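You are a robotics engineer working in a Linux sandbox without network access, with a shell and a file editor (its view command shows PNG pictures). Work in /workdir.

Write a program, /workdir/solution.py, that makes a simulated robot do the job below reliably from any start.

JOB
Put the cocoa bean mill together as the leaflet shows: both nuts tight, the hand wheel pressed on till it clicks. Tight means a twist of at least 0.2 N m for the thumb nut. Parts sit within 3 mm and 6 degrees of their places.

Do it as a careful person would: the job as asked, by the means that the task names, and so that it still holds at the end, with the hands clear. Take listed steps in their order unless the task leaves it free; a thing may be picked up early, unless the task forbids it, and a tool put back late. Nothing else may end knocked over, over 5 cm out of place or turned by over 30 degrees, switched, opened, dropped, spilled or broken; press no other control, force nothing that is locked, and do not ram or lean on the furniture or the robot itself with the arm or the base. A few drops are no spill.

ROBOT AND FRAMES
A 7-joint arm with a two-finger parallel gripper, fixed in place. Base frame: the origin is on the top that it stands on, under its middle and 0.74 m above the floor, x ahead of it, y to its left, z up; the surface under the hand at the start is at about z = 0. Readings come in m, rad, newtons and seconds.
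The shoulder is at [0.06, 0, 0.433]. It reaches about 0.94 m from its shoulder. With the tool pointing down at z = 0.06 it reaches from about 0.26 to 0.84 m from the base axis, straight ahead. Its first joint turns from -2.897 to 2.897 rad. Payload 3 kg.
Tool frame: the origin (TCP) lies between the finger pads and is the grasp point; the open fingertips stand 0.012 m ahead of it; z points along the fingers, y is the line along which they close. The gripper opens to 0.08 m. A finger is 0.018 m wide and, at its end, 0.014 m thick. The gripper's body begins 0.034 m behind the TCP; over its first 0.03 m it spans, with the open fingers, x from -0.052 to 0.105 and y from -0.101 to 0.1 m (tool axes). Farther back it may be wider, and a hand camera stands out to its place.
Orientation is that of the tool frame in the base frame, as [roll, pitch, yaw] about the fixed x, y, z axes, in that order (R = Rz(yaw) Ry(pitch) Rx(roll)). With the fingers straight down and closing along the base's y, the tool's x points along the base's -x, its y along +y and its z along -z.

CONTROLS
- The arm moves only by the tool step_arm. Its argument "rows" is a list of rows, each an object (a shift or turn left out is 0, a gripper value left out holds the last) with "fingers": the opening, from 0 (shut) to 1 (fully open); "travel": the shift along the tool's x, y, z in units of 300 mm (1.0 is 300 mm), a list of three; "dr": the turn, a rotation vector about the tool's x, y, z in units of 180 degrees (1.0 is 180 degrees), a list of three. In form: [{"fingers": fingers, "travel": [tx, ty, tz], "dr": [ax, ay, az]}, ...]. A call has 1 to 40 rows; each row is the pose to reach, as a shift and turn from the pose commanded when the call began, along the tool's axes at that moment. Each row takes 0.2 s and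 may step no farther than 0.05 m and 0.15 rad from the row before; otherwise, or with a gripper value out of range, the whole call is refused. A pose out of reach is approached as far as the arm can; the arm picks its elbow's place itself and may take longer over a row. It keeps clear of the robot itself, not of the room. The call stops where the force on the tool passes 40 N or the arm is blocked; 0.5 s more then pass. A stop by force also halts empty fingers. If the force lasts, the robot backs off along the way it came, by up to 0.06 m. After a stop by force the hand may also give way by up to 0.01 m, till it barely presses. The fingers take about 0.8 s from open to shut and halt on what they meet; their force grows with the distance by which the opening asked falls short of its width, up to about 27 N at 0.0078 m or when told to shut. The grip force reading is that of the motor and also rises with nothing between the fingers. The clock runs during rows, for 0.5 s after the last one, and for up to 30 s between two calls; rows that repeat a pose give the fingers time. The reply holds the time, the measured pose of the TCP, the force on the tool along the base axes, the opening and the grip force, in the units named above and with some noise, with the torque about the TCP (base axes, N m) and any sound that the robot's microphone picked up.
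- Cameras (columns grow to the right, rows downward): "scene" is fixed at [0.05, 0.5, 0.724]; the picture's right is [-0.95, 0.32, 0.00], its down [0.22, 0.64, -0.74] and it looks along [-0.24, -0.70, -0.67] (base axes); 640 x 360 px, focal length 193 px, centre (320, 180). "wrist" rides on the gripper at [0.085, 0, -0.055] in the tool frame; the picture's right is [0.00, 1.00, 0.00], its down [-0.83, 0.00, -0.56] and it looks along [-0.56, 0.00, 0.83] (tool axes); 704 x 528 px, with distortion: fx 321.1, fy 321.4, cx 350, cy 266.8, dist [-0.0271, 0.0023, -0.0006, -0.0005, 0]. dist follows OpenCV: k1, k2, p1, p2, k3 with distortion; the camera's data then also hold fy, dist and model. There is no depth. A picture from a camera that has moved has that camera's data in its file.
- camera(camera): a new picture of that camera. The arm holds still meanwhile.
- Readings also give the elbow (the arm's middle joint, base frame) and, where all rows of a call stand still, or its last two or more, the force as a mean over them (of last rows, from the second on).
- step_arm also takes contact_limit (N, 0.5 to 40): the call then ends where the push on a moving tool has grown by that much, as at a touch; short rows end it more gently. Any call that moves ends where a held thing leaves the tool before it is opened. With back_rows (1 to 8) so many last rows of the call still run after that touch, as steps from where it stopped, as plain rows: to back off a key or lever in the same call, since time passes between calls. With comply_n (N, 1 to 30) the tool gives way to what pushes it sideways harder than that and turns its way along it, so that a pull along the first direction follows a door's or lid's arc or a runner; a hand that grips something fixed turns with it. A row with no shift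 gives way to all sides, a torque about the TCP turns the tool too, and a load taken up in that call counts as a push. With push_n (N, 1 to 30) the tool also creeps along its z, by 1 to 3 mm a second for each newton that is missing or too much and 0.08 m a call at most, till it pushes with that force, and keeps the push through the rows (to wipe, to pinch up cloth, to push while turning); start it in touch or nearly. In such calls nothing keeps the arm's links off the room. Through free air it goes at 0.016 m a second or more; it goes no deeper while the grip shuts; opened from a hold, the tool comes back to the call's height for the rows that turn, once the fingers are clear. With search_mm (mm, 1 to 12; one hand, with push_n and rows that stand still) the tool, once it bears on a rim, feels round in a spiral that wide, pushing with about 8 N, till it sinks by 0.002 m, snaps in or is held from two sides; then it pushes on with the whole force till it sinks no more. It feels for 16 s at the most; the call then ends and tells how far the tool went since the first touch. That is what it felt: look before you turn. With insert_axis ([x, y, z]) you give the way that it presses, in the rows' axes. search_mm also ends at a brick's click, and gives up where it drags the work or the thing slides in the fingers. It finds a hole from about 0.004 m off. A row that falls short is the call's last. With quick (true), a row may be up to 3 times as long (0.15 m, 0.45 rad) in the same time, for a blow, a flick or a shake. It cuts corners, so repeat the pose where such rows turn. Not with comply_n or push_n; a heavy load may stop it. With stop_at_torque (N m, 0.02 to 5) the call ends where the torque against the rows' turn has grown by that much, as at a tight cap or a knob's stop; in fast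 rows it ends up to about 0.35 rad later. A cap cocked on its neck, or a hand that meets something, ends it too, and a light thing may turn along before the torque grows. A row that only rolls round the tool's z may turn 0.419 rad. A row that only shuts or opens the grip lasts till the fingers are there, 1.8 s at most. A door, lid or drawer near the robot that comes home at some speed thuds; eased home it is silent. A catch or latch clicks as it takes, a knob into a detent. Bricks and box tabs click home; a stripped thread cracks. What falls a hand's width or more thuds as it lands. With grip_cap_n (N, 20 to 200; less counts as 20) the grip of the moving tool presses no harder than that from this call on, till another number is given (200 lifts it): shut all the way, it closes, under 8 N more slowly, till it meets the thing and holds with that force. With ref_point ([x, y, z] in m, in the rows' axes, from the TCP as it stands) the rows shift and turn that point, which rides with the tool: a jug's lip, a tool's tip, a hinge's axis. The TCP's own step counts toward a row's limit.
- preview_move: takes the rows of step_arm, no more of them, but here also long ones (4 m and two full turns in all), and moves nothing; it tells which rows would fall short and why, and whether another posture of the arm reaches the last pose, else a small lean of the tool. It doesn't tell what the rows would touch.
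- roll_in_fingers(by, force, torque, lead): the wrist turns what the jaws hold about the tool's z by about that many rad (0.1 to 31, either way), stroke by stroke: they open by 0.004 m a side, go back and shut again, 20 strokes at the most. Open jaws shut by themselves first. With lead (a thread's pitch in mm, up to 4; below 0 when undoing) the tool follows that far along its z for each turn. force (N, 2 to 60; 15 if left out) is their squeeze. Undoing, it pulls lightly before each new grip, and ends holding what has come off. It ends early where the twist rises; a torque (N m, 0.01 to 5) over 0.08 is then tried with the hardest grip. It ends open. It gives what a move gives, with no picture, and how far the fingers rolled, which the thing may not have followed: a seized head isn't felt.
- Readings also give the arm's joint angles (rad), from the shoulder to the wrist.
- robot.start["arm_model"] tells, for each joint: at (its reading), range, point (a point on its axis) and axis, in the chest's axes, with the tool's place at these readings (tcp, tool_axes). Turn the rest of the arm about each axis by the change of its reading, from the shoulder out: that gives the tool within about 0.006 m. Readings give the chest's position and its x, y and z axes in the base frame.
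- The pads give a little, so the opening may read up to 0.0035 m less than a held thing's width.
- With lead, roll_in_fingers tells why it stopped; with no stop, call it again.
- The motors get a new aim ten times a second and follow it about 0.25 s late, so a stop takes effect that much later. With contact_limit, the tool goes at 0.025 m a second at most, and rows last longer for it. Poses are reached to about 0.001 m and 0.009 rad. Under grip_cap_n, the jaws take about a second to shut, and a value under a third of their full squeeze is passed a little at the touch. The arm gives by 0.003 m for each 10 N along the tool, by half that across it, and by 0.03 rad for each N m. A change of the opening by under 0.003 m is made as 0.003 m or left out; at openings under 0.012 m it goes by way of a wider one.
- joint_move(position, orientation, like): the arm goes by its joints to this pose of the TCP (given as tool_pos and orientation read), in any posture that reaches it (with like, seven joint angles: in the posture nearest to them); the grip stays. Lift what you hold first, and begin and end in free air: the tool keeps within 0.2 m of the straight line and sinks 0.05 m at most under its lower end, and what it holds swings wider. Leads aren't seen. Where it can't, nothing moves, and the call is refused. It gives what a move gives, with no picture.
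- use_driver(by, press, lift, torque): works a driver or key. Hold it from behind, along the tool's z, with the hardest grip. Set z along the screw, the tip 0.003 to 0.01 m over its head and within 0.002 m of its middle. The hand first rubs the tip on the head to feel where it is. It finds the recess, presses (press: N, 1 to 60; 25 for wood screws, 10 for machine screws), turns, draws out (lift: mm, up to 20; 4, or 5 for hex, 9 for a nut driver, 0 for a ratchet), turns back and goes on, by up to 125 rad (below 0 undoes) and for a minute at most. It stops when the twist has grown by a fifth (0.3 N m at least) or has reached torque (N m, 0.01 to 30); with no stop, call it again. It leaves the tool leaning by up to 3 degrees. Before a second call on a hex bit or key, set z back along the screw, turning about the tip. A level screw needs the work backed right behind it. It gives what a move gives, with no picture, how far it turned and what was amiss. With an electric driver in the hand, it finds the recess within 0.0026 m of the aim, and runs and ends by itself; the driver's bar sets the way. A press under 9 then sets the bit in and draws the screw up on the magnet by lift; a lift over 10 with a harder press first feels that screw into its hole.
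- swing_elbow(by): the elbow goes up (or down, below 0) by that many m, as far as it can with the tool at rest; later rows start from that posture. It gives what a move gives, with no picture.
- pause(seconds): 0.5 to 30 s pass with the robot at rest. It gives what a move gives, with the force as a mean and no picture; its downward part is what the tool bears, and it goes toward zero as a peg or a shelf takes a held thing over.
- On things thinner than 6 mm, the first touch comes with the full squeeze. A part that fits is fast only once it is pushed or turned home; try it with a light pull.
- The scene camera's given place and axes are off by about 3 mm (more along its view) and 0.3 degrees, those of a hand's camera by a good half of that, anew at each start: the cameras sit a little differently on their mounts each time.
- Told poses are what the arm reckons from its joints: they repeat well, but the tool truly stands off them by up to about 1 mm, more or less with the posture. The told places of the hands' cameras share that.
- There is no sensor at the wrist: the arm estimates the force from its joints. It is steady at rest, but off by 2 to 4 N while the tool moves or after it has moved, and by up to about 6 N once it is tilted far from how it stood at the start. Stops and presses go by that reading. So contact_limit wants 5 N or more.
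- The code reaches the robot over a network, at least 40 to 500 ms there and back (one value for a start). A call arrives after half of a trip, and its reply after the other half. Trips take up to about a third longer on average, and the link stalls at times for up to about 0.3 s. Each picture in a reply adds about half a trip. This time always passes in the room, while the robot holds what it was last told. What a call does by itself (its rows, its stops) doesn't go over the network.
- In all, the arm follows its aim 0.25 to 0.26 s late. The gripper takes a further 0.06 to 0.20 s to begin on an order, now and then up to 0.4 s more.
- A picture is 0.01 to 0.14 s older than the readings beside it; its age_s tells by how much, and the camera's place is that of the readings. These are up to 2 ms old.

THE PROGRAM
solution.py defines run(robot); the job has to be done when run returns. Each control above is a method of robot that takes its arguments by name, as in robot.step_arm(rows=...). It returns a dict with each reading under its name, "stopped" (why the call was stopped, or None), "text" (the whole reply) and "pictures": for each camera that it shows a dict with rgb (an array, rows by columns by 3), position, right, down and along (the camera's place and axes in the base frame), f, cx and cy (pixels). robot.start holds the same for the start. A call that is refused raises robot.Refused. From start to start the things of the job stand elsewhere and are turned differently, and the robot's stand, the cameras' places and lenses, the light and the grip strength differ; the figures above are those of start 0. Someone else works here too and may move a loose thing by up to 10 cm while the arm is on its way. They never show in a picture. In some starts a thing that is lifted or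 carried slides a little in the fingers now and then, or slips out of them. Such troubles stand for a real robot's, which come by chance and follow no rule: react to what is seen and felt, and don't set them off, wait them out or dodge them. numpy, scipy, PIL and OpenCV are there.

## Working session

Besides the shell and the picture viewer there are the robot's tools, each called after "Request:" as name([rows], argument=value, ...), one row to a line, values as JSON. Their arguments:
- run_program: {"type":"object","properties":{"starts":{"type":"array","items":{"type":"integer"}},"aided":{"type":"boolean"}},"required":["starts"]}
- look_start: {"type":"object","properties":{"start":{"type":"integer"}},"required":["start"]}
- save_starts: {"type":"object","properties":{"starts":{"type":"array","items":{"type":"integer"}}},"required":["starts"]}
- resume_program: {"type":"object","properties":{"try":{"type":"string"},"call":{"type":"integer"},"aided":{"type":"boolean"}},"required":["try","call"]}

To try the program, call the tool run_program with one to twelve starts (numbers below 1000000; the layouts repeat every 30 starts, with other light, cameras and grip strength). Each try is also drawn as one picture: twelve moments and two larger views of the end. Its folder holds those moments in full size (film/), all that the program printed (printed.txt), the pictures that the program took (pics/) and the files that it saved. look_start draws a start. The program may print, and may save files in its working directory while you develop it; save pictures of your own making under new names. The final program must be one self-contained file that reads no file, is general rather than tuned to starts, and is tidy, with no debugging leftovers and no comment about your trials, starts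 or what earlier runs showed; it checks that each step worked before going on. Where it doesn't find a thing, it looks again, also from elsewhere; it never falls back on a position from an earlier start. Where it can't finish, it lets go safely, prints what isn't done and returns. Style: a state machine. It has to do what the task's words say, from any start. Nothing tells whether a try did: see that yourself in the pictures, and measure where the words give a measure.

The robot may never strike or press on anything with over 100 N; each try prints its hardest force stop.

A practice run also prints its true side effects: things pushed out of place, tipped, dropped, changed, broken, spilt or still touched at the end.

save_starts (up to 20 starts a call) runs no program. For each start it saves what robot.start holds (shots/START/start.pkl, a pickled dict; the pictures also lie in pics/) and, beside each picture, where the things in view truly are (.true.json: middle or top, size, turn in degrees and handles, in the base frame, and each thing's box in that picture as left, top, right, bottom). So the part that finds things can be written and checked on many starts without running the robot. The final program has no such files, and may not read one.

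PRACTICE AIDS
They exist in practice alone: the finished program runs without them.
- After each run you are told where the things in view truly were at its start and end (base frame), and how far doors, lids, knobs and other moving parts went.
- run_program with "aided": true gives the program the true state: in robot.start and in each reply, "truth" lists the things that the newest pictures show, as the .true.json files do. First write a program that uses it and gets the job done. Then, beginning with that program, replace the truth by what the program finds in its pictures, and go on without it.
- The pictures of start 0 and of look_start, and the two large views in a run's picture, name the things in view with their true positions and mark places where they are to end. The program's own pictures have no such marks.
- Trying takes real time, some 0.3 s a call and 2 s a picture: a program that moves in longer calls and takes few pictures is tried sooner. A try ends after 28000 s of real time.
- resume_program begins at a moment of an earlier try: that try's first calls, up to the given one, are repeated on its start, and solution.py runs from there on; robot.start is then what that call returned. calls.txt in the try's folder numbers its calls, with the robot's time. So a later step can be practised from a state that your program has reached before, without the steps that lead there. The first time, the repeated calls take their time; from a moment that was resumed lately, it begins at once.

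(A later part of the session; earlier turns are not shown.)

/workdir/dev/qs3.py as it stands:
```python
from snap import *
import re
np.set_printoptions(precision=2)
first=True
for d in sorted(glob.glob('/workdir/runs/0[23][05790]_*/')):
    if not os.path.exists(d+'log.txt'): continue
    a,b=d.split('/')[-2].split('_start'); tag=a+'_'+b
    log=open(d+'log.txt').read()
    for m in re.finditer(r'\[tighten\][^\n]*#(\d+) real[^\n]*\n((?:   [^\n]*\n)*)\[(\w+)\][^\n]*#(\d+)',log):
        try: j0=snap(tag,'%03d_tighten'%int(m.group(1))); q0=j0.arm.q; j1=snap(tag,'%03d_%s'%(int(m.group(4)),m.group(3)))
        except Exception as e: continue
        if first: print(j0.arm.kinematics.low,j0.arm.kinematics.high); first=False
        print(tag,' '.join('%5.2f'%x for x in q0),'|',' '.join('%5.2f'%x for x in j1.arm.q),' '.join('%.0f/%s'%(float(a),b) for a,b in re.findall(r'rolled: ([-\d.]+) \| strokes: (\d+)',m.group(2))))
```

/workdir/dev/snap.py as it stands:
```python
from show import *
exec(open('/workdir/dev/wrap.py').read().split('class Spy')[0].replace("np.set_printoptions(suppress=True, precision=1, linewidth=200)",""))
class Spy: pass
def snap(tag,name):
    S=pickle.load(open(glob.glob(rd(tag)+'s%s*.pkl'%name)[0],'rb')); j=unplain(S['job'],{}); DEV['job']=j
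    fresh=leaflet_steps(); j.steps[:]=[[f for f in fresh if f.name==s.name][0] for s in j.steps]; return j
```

```bash
cd /workdir && export OMP_NUM_THREADS=1 OPENBLAS_NUM_THREADS=1; cat dev/wrap.py; grep -n -A40 '^\[tighten\]' runs/030_start143/log.txt | cut -c1-420 | head -120
```

```text
# ======================= development wrapper =======================
import pickle, time, traceback, io, base64, zlib
np.set_printoptions(suppress=True, precision=1, linewidth=200)
DEV = dict(n=0, calls=0, job=None, pic=None, truth=None, clock=0, inner=0, t0=time.time())
OPTS = globals().get('OPTS', {})
ALL_KINDS = [v for v in list(globals().values()) if isinstance(v, Kind)]
def rel(T):
    job = DEV['job']; M = job.room.mill if job.room.mill is not None else np.eye(4)
    P = inverse(M) @ T
    return '%s' % (P[:3, 3] * 1000)
def plain(o, memo):
    """job state as plain data"""
    if isinstance(o, Kind): return ('K', o.name)
    if isinstance(o, (View, Spy)): return ('V', None)
    if isinstance(o, np.ndarray): return ('A', o.tolist())
    if isinstance(o, np.generic): return ('V', o.item())
    if isinstance(o, (list, tuple)): return ('L', [plain(x, memo) for x in o])
    if isinstance(o, dict): return ('D', {k: plain(x, memo) for k, x in o.items()})
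    if hasattr(o, '__dict__'):
        if id(o) in memo: return ('R', id(o))
        memo[id(o)] = 1
        return ('O', id(o), type(o).__name__, {k: plain(v, memo) for k, v in o.__dict__.items()})
    return ('V', o)
def unplain(d, memo):
    t = d[0]
    if t == 'K': return [k for k in ALL_KINDS if k.name == d[1]][0]
    if t == 'V': return d[1]
    if t == 'A': return np.array(d[1])
    if t == 'L': return [unplain(x, memo) for x in d[1]]
    if t == 'D': return {k: unplain(x, memo) for k, x in d[1].items()}
    if t == 'R': return memo[d[1]]
    o = memo[d[1]] = object.__new__(globals()[d[2]])
    for k, v in d[3].items(): o.__dict__[k] = unplain(v, memo)
    return o
class Spy:
    def __init__(s, robot): s.r = robot; s.Refused = robot.Refused; s.start = robot.start
    def __getattr__(s, k):
        f = getattr(s.r, k)
        def g(**kw):
            DEV['calls'] += 1
            if time.time() - DEV['t0'] > OPTS.get('limit', 1900) or DEV['calls'] > 1100: raise KeyboardInterrupt('dev limit')
            try: r = f(**kw)
            except s.Refused as e:
                DEV['calls'] -= 1; print('   REFUSED', k, str(e)[:200]); raise
            if k == 'camera':
                DEV['n'] += 1; DEV['pic'] = dict(r['pictures']['wrist']); DEV['truth'] = r.get('truth')
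                job = DEV['job']
                D = dict(DEV['pic']); D['jpg'] = cv2.imencode('.png', D.pop('rgb'))[1].tobytes()
                pickle.dump(dict(pic=D, truth=DEV['truth'], width=job.arm.width, mount=job.arm.mount, camera=job.arm.camera, mill=job.room.mill, held=job.held, q=job.arm.q, site=job.site,
                                 loose=[(t.kind.name, t.pose) for t in job.room.loose], fitted=[(t.kind.name, t.pose) for t in job.room.fitted], leaflet=job.room.leaflet,
                                 thing=None if job.thing is None else (job.thing.kind.name, job.thing.pose)), open('p%03d.pkl' % DEV['n'], 'wb'))
            elif 'tool_pos' in r:
                DEV['clock'] = r['clock']
                T = transform(r['tool_pos'])
                extra = {a: (np.round(b, 3).tolist()) for a, b in kw.items() if a not in ('rows', 'position', 'orientation', 'like', 'seconds')}
                txt = ' | '.join(l for l in r['text'].split('\n') if not l.startswith(('clock', 'tool_pos', 'orientation', 'wrist_force', 'moment', 'grip_', 'joint angles', 'elbow', 'chest', 'mean force', 'joints allow', 'stops so far')) and l.strip())
                DEV['stops'] = ([l for l in r['text'].split('\n') if l.startswith('stops so far')] or [''])[0]; txt = txt.replace('the force on the tool changed by as much as was asked', 'TOUCH').split('; the commanded')[0] + (' ' + DEV['stops'] if 'passed its limit' in txt else '')
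                if OPTS.get('verbose') or extra or txt:
                    print('   #%d %s %s -> %s F%s w%.1f %s' % (DEV['calls'], k, extra or '', rel(T), np.array(r['wrist_force']), r['grip_width'] * 1000, txt[:600]))
                if OPTS.get('keys') and k != 'step_arm' and k != 'joint_move' and k != 'pause': print({a: b for a, b in r.items() if a not in ('text', 'pictures', 'truth')})
            return r
        return g
def logged(f, seek):
    def g(shape, pose, *a, **kw):
        DEV['inner'] += 1
        try: fit = f(shape, pose, *a, **kw)
        finally: DEV['inner'] -= 1
        who = traceback.extract_stack(limit=2)[0].name
        if not DEV['inner'] and who not in ('upright', 'on_rest', 'identify', '<listcomp>') and DEV['job'] is not None:
            name = [k.name for k in ALL_KINDS if k.shape is shape][0]
            pickle.dump((DEV['n'], name, fit.pose, who), open('fits.pkl', 'ab'))
            d = inverse(DEV['job'].arm.pose) if who == 'see_held' else inverse(DEV['job'].room.mill)
            a_, b_ = d @ pose, d @ fit.pose
            print('   p%03d %s %.2f n%d at %s moved %s rot %s' % (DEV['n'], who, fit.score, fit.samples, b_[:3, 3] * 1000, (b_[:3, 3] - a_[:3, 3]) * 1000, np.degrees(rotvec_of(b_ @ inverse(a_)))))
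        return fit
    return g
fit_shape, search_shape = logged(fit_shape, 0), logged(search_shape, 1)
def run(robot):
    if OPTS.get('snap'):
        snap = pickle.loads(zlib.decompress(base64.b64decode(OPTS['snap'])))
        job = DEV['job'] = unplain(snap['job'], {}); job.arm.robot = Spy(robot); DEV['calls'] = snap['calls']; DEV['n'] = snap['n']
        fresh = leaflet_steps()
        if OPTS.get('renote'): job.arm.held_width = None; job.arm.note(robot.start)
        for k, v in OPTS.get('defaults', {}).items(): job.__dict__.setdefault(k, v)
        job.steps[:] = [[f for f in fresh if f.name == s.name][0] for s in job.steps]
        state = getattr(job, OPTS.get('state') or snap['state'])
    else:
        job = DEV['job'] = Job(Spy(robot)); state = job.find_mill
    t0 = DEV['t0'] = time.time()
    import sys
    out, log = sys.stdout, open('log.txt', 'w')
    notes = []
    sys.stdout = log
    try:
        while state is not None:
            line = '[%s] %s t=%.0f #%d real %.0f %s' % (state.__name__, job.steps[0].name if job.steps else '', DEV['clock'], DEV['calls'], time.time() - t0, job.trouble)
            print(line, flush=True)
            if job.trouble: notes.append(line)
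            pickle.dump(dict(job=plain(job, {}), calls=DEV['calls'], n=DEV['n'], state=state.__name__), open('s%03d_%s.pkl' % (DEV['calls'], state.__name__), 'wb'))
            job.trouble = job.trouble if state.__name__ == 'give_up' else ''
            if time.time() - t0 > OPTS.get('limit', 1900): break
            if OPTS.get('until') and job.steps and OPTS['until'] in (job.steps[0].name, state.__name__): break
            was = state.__name__
            state = job.advance(state)
            if was in ('insert', 'press_on') and job.held is not None: print('   depth left %.1f' % (job.depth_left() / MM))
            if was == 'choose' and state is not None and state.__name__ == 'approach':
                p = job.plan; print('   plan %s at %s tilt %.0f w%.0f o%.0f lean %.0f cost %.1f -> %s %s lean %.0f cost %.1f' % (p.thing.kind.name, rel(p.thing.pose), np.degrees(p.thing.kind.tilt(p.thing.pose[2, :3])), p.width / MM, p.opening / MM, np.degrees(leaning(p.take.work)), p.take.cost, 'mill' if p.to_mill else 'PARK', rel(p.put.work), np.degrees(leaning(p.put.work)), p.put.cost))
            if was == 'inspect' and state.__name__ == 'choose':
                t = job.room.loose[-1]; print('   found %s at %s up %s' % (t.kind.name, rel(transform(t.middle)), np.round(t.pose[2, :3], 2).tolist())); pickle.dump((DEV['n'], t.kind.name, t.pose, 'inspect'), open('fits.pkl', 'ab'))
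            if was == 'search': print('   leads', [rel(transform(p)) for p in job.hunt.leads])
            if was == 'survey': print('   loose', [(t.kind.name, rel(t.pose)) for t in job.room.loose])
    except (Exception, KeyboardInterrupt):
        notes.append(traceback.format_exc()[-1200:]); print(traceback.format_exc())
    finally:
        sys.stdout = out; log.close()
    print('\n'.join(notes[-12:] + [line]))
361:[tighten] left thumb nut t=407 #249 real 445 
362-   #250 step_arm  -> [-51.2   0.8 115.3] F[-1.  -0.6  0.1] w35.1 
363-   #251 step_arm {'contact_limit': 10} -> [-51.   -0.1 115.2] F[-0.7 -0.1 -0.1] w35.1 
364-   #252 step_arm  -> [-51.1  -0.1 115.7] F[ 0.5 -1.4 -0.1] w26.1 
365-   #253 roll_in_fingers {'by': 31, 'force': 15, 'torque': 0.35, 'lead': 1.25} -> [-51.1   0.  112.4] F[0.1 0.5 0.3] w41.4 fingers rolled: 17.279 | strokes: 7
366-   #254 roll_in_fingers {'by': 31, 'force': 15, 'torque': 0.35, 'lead': 1.25} -> [-50.7   0.  109.5] F[-1.3 -0.8 -1.3] w41.4 fingers rolled: 15.708 | strokes: 6
367-   #255 step_arm {'contact_limit': 10} -> [-51.1   0.1 111.6] F[-1.  -0.5 -0.3] w41.4 
368-   #256 roll_in_fingers {'by': 31, 'force': 15, 'torque': 0.35, 'lead': 1.25} -> [-51.   -0.3 111.8] F[-0.4 -0.7 -0.6] w41.4 fingers rolled: 9.442 | strokes: 7
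369-   #257 roll_in_fingers {'by': 31, 'force': 15, 'torque': 0.35, 'lead': 1.25} -> [-50.9  -0.4 111.6] F[-0.5 -1.2 -0.7] w25.5 fingers rolled: 0.035 | strokes: 5 | stopped: the arm has no room for the strokes
370-   #258 roll_in_fingers {'by': 31, 'force': 15, 'torque': 0.35, 'lead': 1.25} -> [-50.7  -0.4 111.3] F[-0.4 -0.6 -0.3] w25.2 fingers rolled: 0.035 | strokes: 5 | stopped: the arm has no room for the strokes
371-   #259 roll_in_fingers {'by': 31, 'force': 15, 'torque': 0.35, 'lead': 1.25} -> [-50.4  -0.5 110.9] F[-0.5 -0.8 -0.8] w25.2 fingers rolled: 0.035 | strokes: 5 | stopped: the arm has no room for the strokes
372-   #260 step_arm {'contact_limit': 10} -> [-50.3  -0.5 110.9] F[-0.5 -0.2 -0.5] w24.9 
373-   #261 roll_in_fingers {'by': 31, 'force': 15, 'torque': 0.35, 'lead': 1.25} -> [-50.   -0.6 110.6] F[-0.4 -1.6 -0.5] w24.9 fingers rolled: 0.035 | strokes: 5 | stopped: the arm has no room for the strokes
374-   #262 step_arm {'contact_limit': 10} -> [-50.   -0.6 110.6] F[ 0.1 -1.2 -0.4] w24.6 
375-   #263 roll_in_fingers {'by': 31, 'force': 15, 'torque': 0.35, 'lead': 1.25} -> [-49.7  -0.7 110.5] F[-0.4  0.5  0. ] w24.6 fingers rolled: 0.035 | strokes: 5 | stopped: the arm has no room for the strokes
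376-   #264 step_arm {'contact_limit': 10} -> [-49.7  -0.7 110.5] F[ 0.  -1.1 -0.7] w24.6 
377-   #265 roll_in_fingers {'by': 31, 'force': 15, 'torque': 0.35, 'lead': 1.25} -> [-49.4  -0.8 110. ] F[ 0.  -0.4  0.2] w24.6 fingers rolled: 0.035 | strokes: 5 | stopped: the arm has no room for the strokes
378-   #266 step_arm {'contact_limit': 10} -> [-49.4  -0.9 110. ] F[0.  0.2 0.4] w24.3 
379-   #267 step_arm  -> [-49.3  -0.4 110. ] F[-0.4 -0.4 -0.8] w34.5 
380-[give_up] left thumb nut t=772 #267 real 852 the nut does not come tight
381-Not done: left thumb nut, right thumb nut, hand wheel, bean hopper, nib pan (the nut does not come tight).
382-   #268 step_arm  -> [-49.3  -0.5 110. ] F[-0.2 -0.6 -0.7] w34.5 out of reach, approached as far as the arm can: row 1 (row 1: joint 7 at its end (1 is at the shoulder); short by 0.01 m and 0.0 rad)
383-   #269 step_arm  -> [-49.3  -0.4 110. ] F[-0.5 -0.5 -0.7] w34.5 out of reach, approached as far as the arm can: row 1 (row 1: joint 7 at its end (1 is at the shoulder); short by 0.016 m and 0.0 rad)
384-   #270 step_arm {'contact_limit': 10} -> [-49.3  -0.4 110. ] F[-0.3 -0.7 -0.6] w34.5 out of reach, approached as far as the arm can: row 1 (row 1: joint 7 at its end (1 is at the shoulder); short by 0.005 m and 0.0 rad)
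385-   #271 step_arm {'contact_limit': 10} -> [-49.3  -0.4 110. ] F[-0.3 -0.5 -0.7] w34.5 out of reach, approached as far as the arm can: row 1 (row 1: joint 7 at its end (1 is at the shoulder); short by 0.005 m and 0.0 rad)
```

```bash
cd /workdir/dev && export OMP_NUM_THREADS=1 OPENBLAS_NUM_THREADS=1; python3 qs3.py
```

```text
[-2.81 -1.68 -2.81  0.53 -2.81 -0.53 -3.6 ] [2.81 1.68 2.81 2.98 2.81 3.07 2.03]
025_100  0.24  0.34 -0.04  2.78  0.40  0.02 -3.07 |  0.12  0.35  0.00  2.79  0.05  0.00 -0.09 21/7 16/6 5/4
025_100 -0.06  0.30 -0.27  2.93 -0.82 -0.11 -0.11 | -0.21  0.33  0.30  2.91  0.89 -0.12  1.17 19/7 16/6 3/3
025_83 -0.52  0.56 -0.01  2.23  0.02  0.37  0.85 | -0.20  0.60 -0.28  2.22  0.43  0.37  0.48 17/7 16/6 6/4
025_83 -0.63  0.44 -0.01  2.52  0.03  0.18  0.56 | -0.48  0.45 -0.11  2.51  0.26  0.18 -0.27 18/7 16/6 4/5
025_84 -0.20  0.43 -0.04  2.52  0.08  0.20  1.51 |  0.11  0.48 -0.26  2.49  0.53  0.22  0.83 17/6 16/6 6/5
025_84 -0.35  0.57 -0.00  2.22  0.02  0.35  0.76 | -0.19  0.59 -0.14  2.21  0.23  0.35  0.12 17/7 16/6 5/5
025_85  0.07  0.36  0.22  2.72 -0.82  0.10 -0.65 |  0.79  0.37 -0.12  2.73  0.76  0.06  1.18 20/7 16/6 3/3
025_85  0.54  0.45 -0.12  2.49  0.21  0.22  1.45 |  0.69  0.48 -0.22  2.48  0.46  0.22  1.29 17/6 16/6 5/5
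025_86 -0.40  0.46 -0.00  2.45 -0.01  0.22 -1.35 |  0.05  0.53 -0.35  2.41  0.64  0.29  0.92 20/7 16/6 3/3
025_86 -0.26  0.63 -0.18  2.11  0.26  0.42  0.80 | -0.25  0.64 -0.20  2.10  0.30  0.42  0.22 17/6 16/6 5/4
025_87  0.07  0.43  0.12  2.54 -0.25  0.18 -1.75 |  0.39  0.44 -0.10  2.53  0.25  0.18  0.52 20/7 16/6 2/3
025_87  0.30  0.34 -0.05  2.77  0.61  0.04  0.25 |  0.17  0.35 -0.01  2.78  0.26  0.02  0.13 18/7 16/6 5/4
025_88 -0.49  0.46  0.06  2.45 -0.14  0.24 -0.91 | -0.32  0.48 -0.06  2.44  0.11  0.23 -0.33 19/7 16/6 3/4
025_88 -0.37  0.62 -0.09  2.12  0.14  0.41  0.56 | -0.33  0.64 -0.13  2.11  0.19  0.41 -0.07 17/7 16/6 5/4
025_89 -1.06  0.47 -0.05  2.43  0.07  0.25  1.62 | -0.55  0.56 -0.45  2.38  0.74  0.33  0.55 17/6 16/6 6/4
025_89 -1.11  0.62 -0.08  2.10  0.11  0.42  0.64 | -0.74  0.69 -0.41  2.08  0.57  0.46  0.32 17/7 16/6 5/5
025_90 -0.34  0.38  0.09  2.65 -0.27  0.11 -0.78 |  0.20  0.43 -0.25  2.60  0.70  0.16  1.00 19/7 16/6 3/3
025_90 -0.16  0.50 -0.11  2.37  0.21  0.27  1.02 |  0.01  0.54 -0.25  2.35  0.45  0.29  0.63 17/6 16/6 5/4
025_91  0.68  0.43 -0.07  2.52  0.16  0.19  1.24 |  0.43  0.45  0.10  2.51 -0.26  0.20 -0.13 17/6 16/6 8/6
025_91  0.51  0.59  0.10  2.18 -0.17  0.39 -0.04 |  0.41  0.61  0.17  2.19 -0.27  0.35 -0.20 18/7 16/6 4/5
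025_92  0.86  0.35 -0.13  2.76  0.86  0.05  1.18 |  0.48  0.35 -0.01  2.80 -0.24 -0.01 -0.30 16/6 16/6 9/6
025_92  0.41  0.44  0.12  2.51 -0.24  0.21 -0.20 |  0.54  0.45  0.03  2.52 -0.09  0.17  0.01 19/7 16/6 3/4
025_93  0.66  0.44 -0.02  2.49  0.04  0.22 -0.97 |  0.91  0.48 -0.20  2.47  0.43  0.22  1.36 19/7 16/6 3/3
025_93  0.56  0.57 -0.04  2.21  0.07  0.35  1.33 |  0.41  0.59  0.09  2.20 -0.15  0.34  0.09 17/6 16/6 10/7
027_101  0.54  0.43  0.03  2.53 -0.02  0.19  1.37 |  0.74  0.45 -0.11  2.51  0.25  0.19  0.78 17/6 16/6 5/4
027_101  0.70  0.58 -0.07  2.20  0.10  0.36  0.81 |  0.57  0.60  0.04  2.19 -0.07  0.36  0.33 17/7 16/6 5/5
027_103  1.11  0.47 -0.00  2.45  0.02  0.23  0.92 |  1.30  0.49 -0.14  2.44  0.28  0.23  1.31 17/7 16/6 5/4
027_103  1.05  0.35 -0.02  2.72  0.18  0.07  0.50 |  0.93  0.37  0.02  2.72 -0.15  0.04  0.20 18/7 16/6 4/4
027_113 -0.52  0.56 -0.01  2.24  0.04  0.33  0.83 |  0.10  0.69 -0.55  2.18  0.81  0.48  1.86 17/7 16/6 6/4
027_113 -0.46  0.44 -0.13  2.51  0.26  0.20  1.44 | -0.24  0.49 -0.29  2.48  0.64  0.23  0.56 17/6 16/6 6/4
027_114 -0.46  0.44  0.14  2.52 -0.33  0.19 -0.79 |  0.17  0.49 -0.30  2.48  0.64  0.24  0.94 19/7 16/6 2/3
027_114 -0.29  0.57 -0.06  2.22  0.10  0.35  0.89 | -0.11  0.60 -0.20  2.20  0.31  0.37  0.43 17/6 16/6 5/4
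027_115  0.08  0.36  0.21  2.72 -0.86  0.10 -0.61 |  0.74  0.37 -0.10  2.74  0.67  0.05  1.08 20/7 16/6 3/3
027_115  0.52  0.45 -0.10  2.50  0.21  0.20  1.44 |  0.49  0.46 -0.07  2.49  0.20  0.20  0.68 17/6 16/6 5/5
027_116 -0.43  0.47  0.02  2.45 -0.01  0.23 -1.37 |  0.05  0.53 -0.35  2.41  0.64  0.29  0.90 20/7 16/6 3/3
027_116 -0.43  0.62 -0.04  2.11  0.03  0.41  0.99 | -0.23  0.64 -0.21  2.11  0.31  0.41  0.33 17/6 16/6 5/5
027_117  0.30  0.42 -0.04  2.54  0.08  0.18  0.45 |  0.38  0.44 -0.09  2.54  0.20  0.16  0.43 18/7 16/6 5/4
027_117  0.34  0.34 -0.09  2.77  0.61  0.04  0.26 |  0.16  0.35  0.01  2.78  0.30  0.01  0.21 18/7 16/6 5/4
027_118 -0.39  0.46 -0.01  2.45  0.03  0.23 -1.22 |  0.12  0.55 -0.40  2.40  0.72  0.31  1.14 19/7 16/6 3/3
027_118 -0.37  0.62 -0.09  2.11  0.13  0.42  0.92 | -0.11  0.67 -0.32  2.09  0.48  0.46  0.86 17/6 16/6 6/5
027_119 -1.20  0.47  0.06  2.43 -0.11  0.24 -1.04 | -0.44  0.61 -0.55  2.36  0.89  0.39  0.98 19/7 16/6 3/3
027_119 -1.15  0.62 -0.04  2.10  0.05  0.42  1.04 | -0.76  0.69 -0.39  2.08  0.55  0.46  0.28 17/6 16/6 5/4
027_120 -0.34  0.38  0.08  2.65 -0.29  0.12 -0.76 |  0.25  0.44 -0.29  2.60  0.76  0.17  1.07 19/7 16/6 3/3
027_120 -0.15  0.50 -0.12  2.37  0.26  0.28  0.99 | -0.01  0.53 -0.23  2.35  0.43  0.30  0.53 17/6 16/6 5/5
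027_121  0.67  0.43 -0.06  2.52  0.18  0.20  1.23 |  0.63  0.45 -0.03  2.52  0.07  0.17 -0.35 17/6 16/6 9/9
027_121  0.49  0.59  0.11  2.18 -0.17  0.39 -0.22 |  0.59  0.60  0.03  2.17 -0.04  0.38  0.34 18/7 16/6 4/4
027_122  0.78  0.33 -0.08  2.77  0.74  0.06  1.26 |  0.68  0.36 -0.02  2.79  0.56 -0.01  0.75 16/6 16/6 6/4
027_122  0.58  0.43  0.00  2.52  0.00  0.18  1.02 |  0.83  0.46 -0.17  2.50  0.40  0.20  1.14 17/7 16/6 5/4
029_123  0.67  0.44 -0.03  2.50  0.04  0.18 -0.97 |  0.88  0.48 -0.18  2.48  0.41  0.21  1.27 19/7 16/6 3/4
029_123  0.57  0.58 -0.04  2.21  0.07  0.36  1.35 |  0.71  0.60 -0.17  2.20  0.25  0.36  1.11 17/6 16/6 6/4
029_124  1.06  0.46  0.04  2.45 -0.05  0.24  0.97 |  1.12  0.48 -0.01  2.45  0.01  0.21  0.68 17/7 16/6 5/4
029_124  0.96  0.35  0.01  2.73 -0.08  0.07  0.18 |  0.85  0.38  0.05  2.71 -0.38  0.05 -0.13 18/7 16/6 4/4
029_125  1.32  0.61 -0.11  2.13  0.14  0.41  0.93 |  0.87  0.67  0.28  2.11 -0.42  0.41 -0.05 17/6 10/8 9/7
029_125  0.79  0.47  0.24  2.44 -0.40  0.26  0.88 |  1.06  0.48  0.04  2.46 -0.08  0.20  0.53 18/7 16/6 5/4
029_126  0.80  0.45 -0.13  2.48  0.24  0.22 -1.28 |  0.79  0.47 -0.12  2.48  0.26  0.20  0.96 19/7 16/6 5/4
029_126  0.62  0.58 -0.09  2.20  0.14  0.37  0.77 |  0.45  0.59  0.05  2.19 -0.08  0.37  0.22 17/7 16/6 5/4
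029_127  0.68  0.45 -0.04  2.50  0.07  0.20 -1.17 |  0.89  0.48 -0.18  2.47  0.41  0.21  1.28 19/7 16/6 3/3
029_127  0.46  0.58  0.05  2.20 -0.05  0.37  1.42 |  0.63  0.59 -0.09  2.20  0.16  0.36  0.86 17/6 16/6 6/4
029_128  0.71  0.39 -0.00  2.62  0.07  0.12 -1.27 |  0.93  0.42 -0.14  2.60  0.41  0.14  1.20 20/7 16/6 2/3
029_128  0.61  0.51 -0.04  2.35  0.06  0.29  1.22 |  0.70  0.52 -0.11  2.35  0.19  0.28  0.98 17/6 16/6 6/4
029_129  0.52  0.46 -0.09  2.47  0.19  0.21  0.52 |  0.41  0.47 -0.01  2.47  0.03  0.20  0.21 18/7 16/6 5/4
029_129  0.55  0.35 -0.12  2.73  0.59  0.07  0.11 |  0.36  0.37 -0.02  2.75  0.20  0.02  0.16 18/7 16/6 5/4
029_130  0.35  0.34 -0.10  2.76  0.63  0.06 -0.45 |  0.12  0.36  0.00  2.78  0.07 -0.00 -0.09 18/7 16/6 7/5
029_130 -0.03  0.30 -0.30  2.93 -0.84 -0.12 -0.09 | -0.20  0.35  0.34  2.86  1.15 -0.13  1.11 19/7 16/6 3/3
029_131  0.58  0.43 -0.01  2.52 -0.04  0.19 -1.56 |  0.76  0.45 -0.12  2.52  0.27  0.17  0.82 20/7 16/6 2/3
029_131  0.69  0.58 -0.06  2.19  0.11  0.38  0.81 |  0.56  0.60  0.05  2.19 -0.08  0.36  0.20 17/7 16/6 5/5
029_132  0.57  0.43  0.02  2.53  0.01  0.17  1.36 |  0.67  0.45 -0.06  2.52  0.15  0.18  0.64 17/6 16/6 5/4
029_132  0.57  0.58  0.04  2.19 -0.07  0.38  0.76 |  0.59  0.59  0.02  2.19 -0.05  0.35  0.24 17/7 16/6 5/4
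029_134 -0.48  0.56 -0.04  2.24  0.01  0.34  0.87 | -0.34  0.58 -0.15  2.23  0.25  0.33  0.01 17/7 16/6 5/5
029_134 -0.72  0.43  0.05  2.53 -0.12  0.17  0.14 | -0.48  0.46 -0.10  2.51  0.27  0.17 -0.33 18/7 16/6 4/4
030_133  1.12  0.46 -0.01  2.45 -0.00  0.23  0.94 |  1.30  0.49 -0.14  2.44  0.30  0.23  1.38 17/7 16/6 6/5
030_133  1.05  0.35 -0.04  2.73  0.01  0.07 -0.05 |  0.90  0.38  0.04  2.72 -0.22  0.04  0.09 18/7 16/6 4/4
030_135  1.23  0.61 -0.04  2.14  0.06  0.40  0.81 |  1.36  0.63 -0.15  2.13  0.21  0.40  1.38 17/7 16/6 5/4
030_135  1.28  0.47 -0.13  2.44  0.23  0.25  0.95 |  1.19  0.48 -0.06  2.46  0.09  0.20  0.87 17/6 16/6 6/5
030_136  0.37  0.51  0.16  2.35 -0.26  0.30 -0.46 |  0.60  0.52 -0.03  2.36  0.07  0.24 -0.36 19/7 16/6 6/7
030_136  0.54  0.66 -0.06  2.03  0.07  0.47 -1.15 |  0.55  0.67 -0.07  2.04  0.10  0.44  0.80 19/7 16/6 5/4
030_137  0.27  0.44  0.08  2.51 -0.16  0.19 -0.55 |  0.42  0.46 -0.02  2.51  0.06  0.18  0.39 19/7 16/6 4/4
030_137  0.16  0.59  0.13  2.18 -0.21  0.38  0.28 |  0.15  0.60  0.14  2.18 -0.21  0.37 -0.32 18/7 16/6 4/6
030_138 -0.08  0.40  0.00  2.60 -0.04  0.15 -1.61 | -0.21  0.42  0.08  2.60 -0.26  0.13 -0.78 20/7 16/6 4/4
030_138 -0.12  0.54  0.05  2.28 -0.11  0.33 -0.67 | -0.23  0.56  0.13  2.27 -0.22  0.32 -0.73 19/7 16/6 4/4
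030_139 -0.38  0.40  0.01  2.60 -0.05  0.14 -1.28 |  0.13  0.47 -0.34  2.54  0.75  0.22  1.00 20/7 16/6 3/3
030_139 -0.26  0.55 -0.15  2.28  0.24  0.32  0.87 | -0.10  0.58 -0.27  2.27  0.46  0.34  0.61 17/6 16/6 6/4
030_140  0.44  0.56 -0.08  2.24  0.11  0.35  0.89 |  0.49  0.58 -0.12  2.24  0.21  0.34  0.64 17/7 16/6 5/4
030_140  0.20  0.42  0.03  2.54 -0.06  0.18  0.55 |  0.25  0.44  0.00  2.54  0.05  0.16  0.08 18/7 16/6 4/4
030_141  0.76  0.45 -0.10  2.49  0.20  0.21 -1.27 |  0.86  0.47 -0.16  2.48  0.40  0.21  1.19 19/7 16/6 3/4
030_141  0.57  0.58 -0.04  2.21  0.06  0.36  1.17 |  0.59  0.59 -0.06  2.20  0.08  0.35  0.72 17/6 16/6 5/4
030_142 -1.09  0.41  0.01  2.57 -0.01  0.15 -1.41 | -0.41  0.53 -0.49  2.49  0.92  0.29  0.79 20/7 16/6 3/3
030_142 -0.94  0.56 -0.19  2.26  0.29  0.35  0.73 | -0.77  0.61 -0.32  2.24  0.53  0.36 -0.07 17/7 16/6 5/4
030_143 -0.49  0.56 -0.04  2.23  0.04  0.35  0.85 |  0.68  1.28 -1.17  2.13  1.55  1.08  2.09 17/7 16/6 9/7 0/5 0/5 0/5 0/5 0/5 0/5
030_144 -0.48  0.44  0.16  2.52 -0.33  0.20 -0.80 | -0.41  0.46  0.10  2.51 -0.26  0.18 -0.93 19/7 16/6 4/4
030_144 -0.55  0.58  0.17  2.21 -0.25  0.38 -0.78 | -0.38  0.58  0.02  2.21 -0.05  0.35 -0.59 19/7 16/6 3/4
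030_145  0.11  0.36  0.19  2.73 -0.79  0.08 -0.67 |  0.74  0.37 -0.10  2.74  0.68  0.05  1.07 20/7 16/6 3/3
030_145  0.52  0.44 -0.10  2.50  0.22  0.21  1.44 |  0.34  0.46  0.03  2.50 -0.07  0.17  0.10 17/6 16/6 6/6
```

```bash
cd /workdir && grep -h -A14 '^\[tighten\]' runs/029_start125/log.txt | cut -c1-330 | head -40; echo; grep -h 'roll_in_fingers' runs/0*/log.txt | sed -E 's/.*w[0-9.]+ //; s/[0-9.-]+/N/g' | sort | uniq -c; grep -l "'by': -12" runs/0*/log.txt; cat src/g_body.py; sed -n 1,64p src/d_parts.py
```

```text
[tighten] left thumb nut t=436 #255 real 457 
   #256 step_arm  -> [-50.9  -0.6 115.6] F[-0.9  1.6  1.8] w35.2 
   #257 step_arm {'contact_limit': 10} -> [-51.5  -0.4 113.1] F[-0.8  1.6  1.9] w35.2 
   #258 step_arm  -> [-51.   -0.2 113.2] F[-0.5 -1.1  1.8] w25.3 
   #259 roll_in_fingers {'by': 31, 'force': 15, 'torque': 0.35, 'lead': 1.25} -> [-51.2  -0.1 104.6] F[-0.4  0.3  0.9] w39.8 fingers rolled: 17.104 | strokes: 6
   #260 step_arm {'contact_limit': 10} -> [-51.1   0.2 110.9] F[-0.8  1.   0.5] w39.8 
   #261 roll_in_fingers {'by': 31, 'force': 15, 'torque': 0.35, 'lead': 1.25} -> [-51.    1.1 104.5] F[-1.1  2.2  2.5] w39.2 fingers rolled: 10.455 | strokes: 8
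   #262 step_arm {'contact_limit': 10} -> [-51.1  -0.3 110.6] F[-0.2  1.4  1.3] w39.2 
   #263 roll_in_fingers {'by': 31, 'force': 15, 'torque': 0.35, 'lead': 1.25} -> [-51.    1.  104.9] F[-0.8  1.2  2.9] w39.6 fingers rolled: 9.215 | strokes: 7 | stopped: the twist at the wrist rose to the torque asked for
   #264 pause  -> [-51.    1.  104.9] F[-0.7  1.1  3. ] w39.6 
   p053 see_mill 0.44 n685 at [-0.3  0.3 -0.8] moved [-0.3  0.6  0.2] rot [-0.1  0.1 -0.1]
   p053 see_on_mill 0.72 n173 at [-51.1   1.1  92.4] moved [0.2 0.3 1.4] rot [-0.1  0.3 -0.1]
[next_step] left thumb nut t=642 #265 real 758 
   #266 step_arm  -> [-51.4   0.5 139. ] F[-1.6  0.7  0.8] w39.6 
   #267 step_arm  -> [-50.8   0.4 140.9] F[-1.2  1.6  0.9] w39.6 
--
[tighten] right thumb nut t=738 #322 real 847 
   #323 step_arm  -> [ 51.3  -0.3 119. ] F[-1.4  1.2  2.4] w34.8 
   #324 step_arm {'contact_limit': 10} -> [ 51.4   0.7 116.4] F[-2.   1.4  2.2] w34.8 
   #325 step_arm  -> [ 51.3   0.2 116.4] F[-3.   1.9  2. ] w26.0 
   #326 roll_in_fingers {'by': 31, 'force': 15, 'torque': 0.35, 'lead': 1.25} -> [ 50.4   0.2 108.7] F[-1.  -1.6  1.7] w40.9 fingers rolled: 17.628 | strokes: 7
   #327 step_arm {'contact_limit': 10} -> [ 50.8   0.1 111.7] F[-0.7 -0.3  1.6] w40.9 
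   #328 roll_in_fingers {'by': 31, 'force': 15, 'torque': 0.35, 'lead': 1.25} -> [ 50.5  -0.4 105. ] F[-1.6  0.3  0.9] w40.7 fingers rolled: 15.708 | strokes: 6
   #329 step_arm {'contact_limit': 10} -> [ 51.3   1.6 111.9] F[-1.3  0.3  1.7] w40.7 
   #330 roll_in_fingers {'by': 31, 'force': 15, 'torque': 0.35, 'lead': 1.25} -> [ 51.    0.2 110.1] F[-0.2  1.3  0.7] w39.8 fingers rolled: 4.782 | strokes: 4 | stopped: the twist at the wrist rose to the torque asked for
   #331 pause  -> [ 51.    0.2 110. ] F[-0.3  1.3  0.7] w39.8 
   p065 see_mill 0.55 n1374 at [-0.4 -0.3 -0.3] moved [-0.4 -0.6 -0.5] rot [-0.1 -0.   0. ]
   p065 see_on_mill 0.69 n174 at [50.8  0.1 91.7] moved [ 0.1 -0.1  0.3] rot [0.2 0.  0. ]
[next_step] right thumb nut t=910 #332 real 998 
   #333 step_arm  -> [ 51.5   0.7 139. ] F[-1.1 -0.2  0.4] w39.8 
   #334 step_arm  -> [ 50.9  -0.9 140.6] F[-1.1 -0.5  1.4] w39.8 

    277 fingers rolled: N | strokes: N
      6 fingers rolled: N | strokes: N | stopped: the arm has no room for the strokes
      1 fingers rolled: N | strokes: N | stopped: the grip shut on nothing
      5 fingers rolled: N | strokes: N | stopped: the jaws are shut, and hold nothing
    137 fingers rolled: N | strokes: N | stopped: the twist at the wrist rose to the torque asked for
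# --------------------------------------------------------------------------
# The robot's own body, in mm
# --------------------------------------------------------------------------

WIDEST = 0.08
RELEASE_SLACK = 0.0025

# The gripper without its fingers, in the tool's axes, with 3 mm to spare.
HAND = Boxes.around([box(-24, 24, -105, 105, -55, -31.5), box(-34, 34, -106, 106, -108, -55),
                     box(-56, -29, -20, 20, -80, -38), box(63, 110, -19, 19, -83, -42),
                     box(25, 75, -11, 11, -99, -59), box(-25, 25, -97, 103, -159, -105)])

# Balls round the arm's links at the zero posture: link, x, y, z, radius.
ARM_BALLS = np.array([
    (2, 60, 0, 620, 70), (2, 70, 0, 700, 75), (3, 142, 45, 749, 75), (3, 142, -45, 749, 75), (3, 70, 0, 830, 75),
    (4, 60, 0, 900, 65), (4, 60, 45, 975, 55), (4, 60, 75, 1055, 50), (4, 60, 72, 1133, 68),
    (5, 60, 0, 1133, 62), (5, 16, 0, 1128, 62), (5, -28, 0, 1115, 60), (5, -28, 0, 1165, 54),
    (6, -28, 0, 1205, 54)], float)

# The stand's plate, foot and pole, and the arm's column, in the base frame.
STAND = Shape({BLACK: [box(-202, 148, -131, 216, 67, 101.5), box(-115, 115, -80, 80, 0, 66),
                       box(-80, 80, -115, 115, 0, 66), box(-205, -135, 135, 205, 100, 1400),
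                       box(-95, 135, -95, 95, 100, 330)]})


def fingers(opening):
    inner = opening / MM / 2
    return mirrored([box(-9, 9, inner, inner + 14.5, -7, 12), box(-10.5, 10.5, inner + 3, inner + 26.5, -34, -7)], 1)


def gripper(opening, load=None):
    """The boxes of the hand, its fingers and what they hold."""
    return Boxes.joined([HAND, Boxes.around(fingers(opening))] + ([] if load is None else [load]))


def finger_outlines(opening):
    """The convex pieces of both fingers as they look in a picture."""
    def level(z, inner, outer, half):
        return box(-half, half, opening / MM / 2 + inner, opening / MM / 2 + outer, z, z)
    pieces = [np.vstack([level(12.5, -0.3, 12.5, 9.3), level(-6.5, -0.3, 15, 9.3)]),
              np.vstack([level(-5, 4, 15.5, 9.5), level(-24, 10, 27, 11), level(-36, 10, 27, 11)]),
              np.vstack([level(-24, 8, 27, 11), level(-45, -2, 27, 11)])]
    return [piece * MM for piece in mirrored(pieces, 1)]


# --------------------------------------------------------------------------
# The mill, in mm. Its own axes: x toward the hand wheel, y to the back, z up
# --------------------------------------------------------------------------

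STUD_X, STUD_TOP = 51.0, 110.0
WALL_TOP = 61.8
ROLLER_Y, ROLLER_Z = 18.3, 74.6
THREAD_PITCH, NUT_TORQUE = 1.25 * MM, 0.35


def lying(points):
    """Lays a solid that was built along z along x."""
    return points[:, [2, 0, 1]]


def rounded(half_x, half_y, radius, z):
    a = np.radians([0, 30, 60, 90])
    arc = np.c_[half_x - radius + radius * np.cos(a), half_y - radius + radius * np.sin(a), np.full(4, z)]
    return np.vstack([arc, (arc * (-1, 1, 1))[::-1], arc * (-1, -1, 1), (arc * (1, -1, 1))[::-1]])


FRAME = Shape({
    GREEN: [box(-81.8, 81.8, -56, 56, 0, 5.6), box(-43.2, 43.2, 49.8, 52, 5.6, 40)]
    + mirrored([box(43.2, 58.8, -51.7, 51.7, 5.6, WALL_TOP)]
               + mirrored([box(43.2, 58.8, 33.8, 41, WALL_TOP, 85.8)], 1), 0)
    + mirrored([box(-43.2, 43.2, 36.1, 40.4, 40, 50), box(-43.2, 43.2, 46.9, 52, 40, 50),
                box(-43.2, 43.2, 36.1, 52, 40, 44)], 1),
    STEEL: mirrored([np.vstack([rod(3.9, WALL_TOP, STUD_TOP - 1.5, STUD_X, 0, 16), ring(3, STUD_TOP, STUD_X, 0, 16)])]
                    + mirrored([rod(5.8, 5.6, 10.8, 71.2, 44.1, 12)], 1), 0)})
BLOCK = Shape({
    BRASS: [box(-8, 8, -33, 33, 0, 7.8), box(-8, 8, -12, 12, 7.8, 18)]
    + mirrored([np.vstack([box(-8, 8, 24.4, 33, 7.8, 15), box(-8, 8, 26.1, 33, 15, 18)[1::2]])], 1)},
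    [oblong(4.4, 4.4, 18), oblong(4.4, 4.4, 0)])
BAR = Shape({STEEL: [box(-8, 8, -33, 33, 0, 12)]}, [ring(4.75, 12, sides=20), ring(4.75, 0, sides=20)])
NUT = Shape({BLACK: [rod(13.3, 4, 15), rod(7, 0, 4, sides=20)]}, [ring(4.1, 15, sides=20), ring(4.1, 0, sides=20)])
ROLLER_STEEL = [lying(solid) for solid in [rod(17.8, -24.8, 24.8), rod(5, -60, 60, sides=20)]
                + mirrored([rod(8, 39.5, 41, sides=20)], 2)]
IDLE_ROLLER = Shape({STEEL: ROLLER_STEEL}, rough=1)
DRIVE_ROLLER = Shape({STEEL: ROLLER_STEEL,
                      BRASS: [lying(np.vstack([rod(4, 60, 76.6, sides=20), ring(2.8, 78, sides=20)]))]}, rough=1)
WHEEL = Shape({RED: [np.vstack([rod(28.75, 15.8, 27, sides=48), ring(26.8, 29, sides=48)]), rod(12, 0, 15.8)]},
              [ring(4.1, 0, sides=20)])
HOPPER = Shape({
    STEEL: mirrored([box(-41.7, 41.7, 42.3, 45, 0, 55.3)], 1)
    + [box(-33.8, 33.8, -45, 45, 52, 55.3), np.vstack([oblong(25, 12.3, 55.3), oblong(34, 51.3, 100.5)])],
    BLACK: [box(-32.4, 32.4, -5.8, 5.8, 99, 107.2)]},
    [oblong(31, 48, 100.5), oblong(21.7, 9.7, 52)])
PAN = Shape({STEEL: [np.vstack([rounded(41.2, 47.8, 3.7, 0), rounded(41.2, 47.8, 3.7, 29.8)])],
             BLACK: [box(-8.6, 8.6, -69.5, -47, 8, 26.3)]}, [rounded(38.8, 45.4, 2.7, 29.8)])
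# The hopper and the pan as the hollow things that they are.
HOPPER_WALLS = Boxes.around(
    mirrored([box(-41.7, 41.7, 42.3, 45, 0, 55.3), box(-34, 34, 44, 51.3, 92, 100.5), box(-33, 33, 34, 44, 80, 94)], 1)
    + mirrored([box(30.5, 33.5, -45, 45, 80, 100.5)], 0)
    + [box(-34, 34, -45, 45, 52, 55.3), box(-30, 30, -34, 34, 55.3, 80), box(-32.4, 32.4, -5.8, 5.8, 99, 107.2)])
PAN_WALLS = Boxes.around(
    mirrored([box(38.8, 41.2, -47.8, 47.8, 0, 29.8)], 0) + mirrored([box(-41.2, 41.2, 45.4, 47.8, 0, 29.8)], 1)
    + [box(-41.2, 41.2, -47.8, 47.8, 0, 2.4), box(-8.6, 8.6, -69.5, -47, 8, 26.3)])
REST = Shape({
    STEEL: [box(-61.8, 61.8, -50, 50, 0, 6)]
    + mirrored([box(46, 58, -27, 27, 6, 30), box(46, 58, -50, 50, 6, 22)]
               + mirrored([box(46, 58, 39, 50, 6, 30)], 1), 0)})
LEAFLET = Shape({STEEL: [np.vstack([oblong(210, 96.5, 0), box(-210, 210, 37, 39, 264, 265)])]})
```

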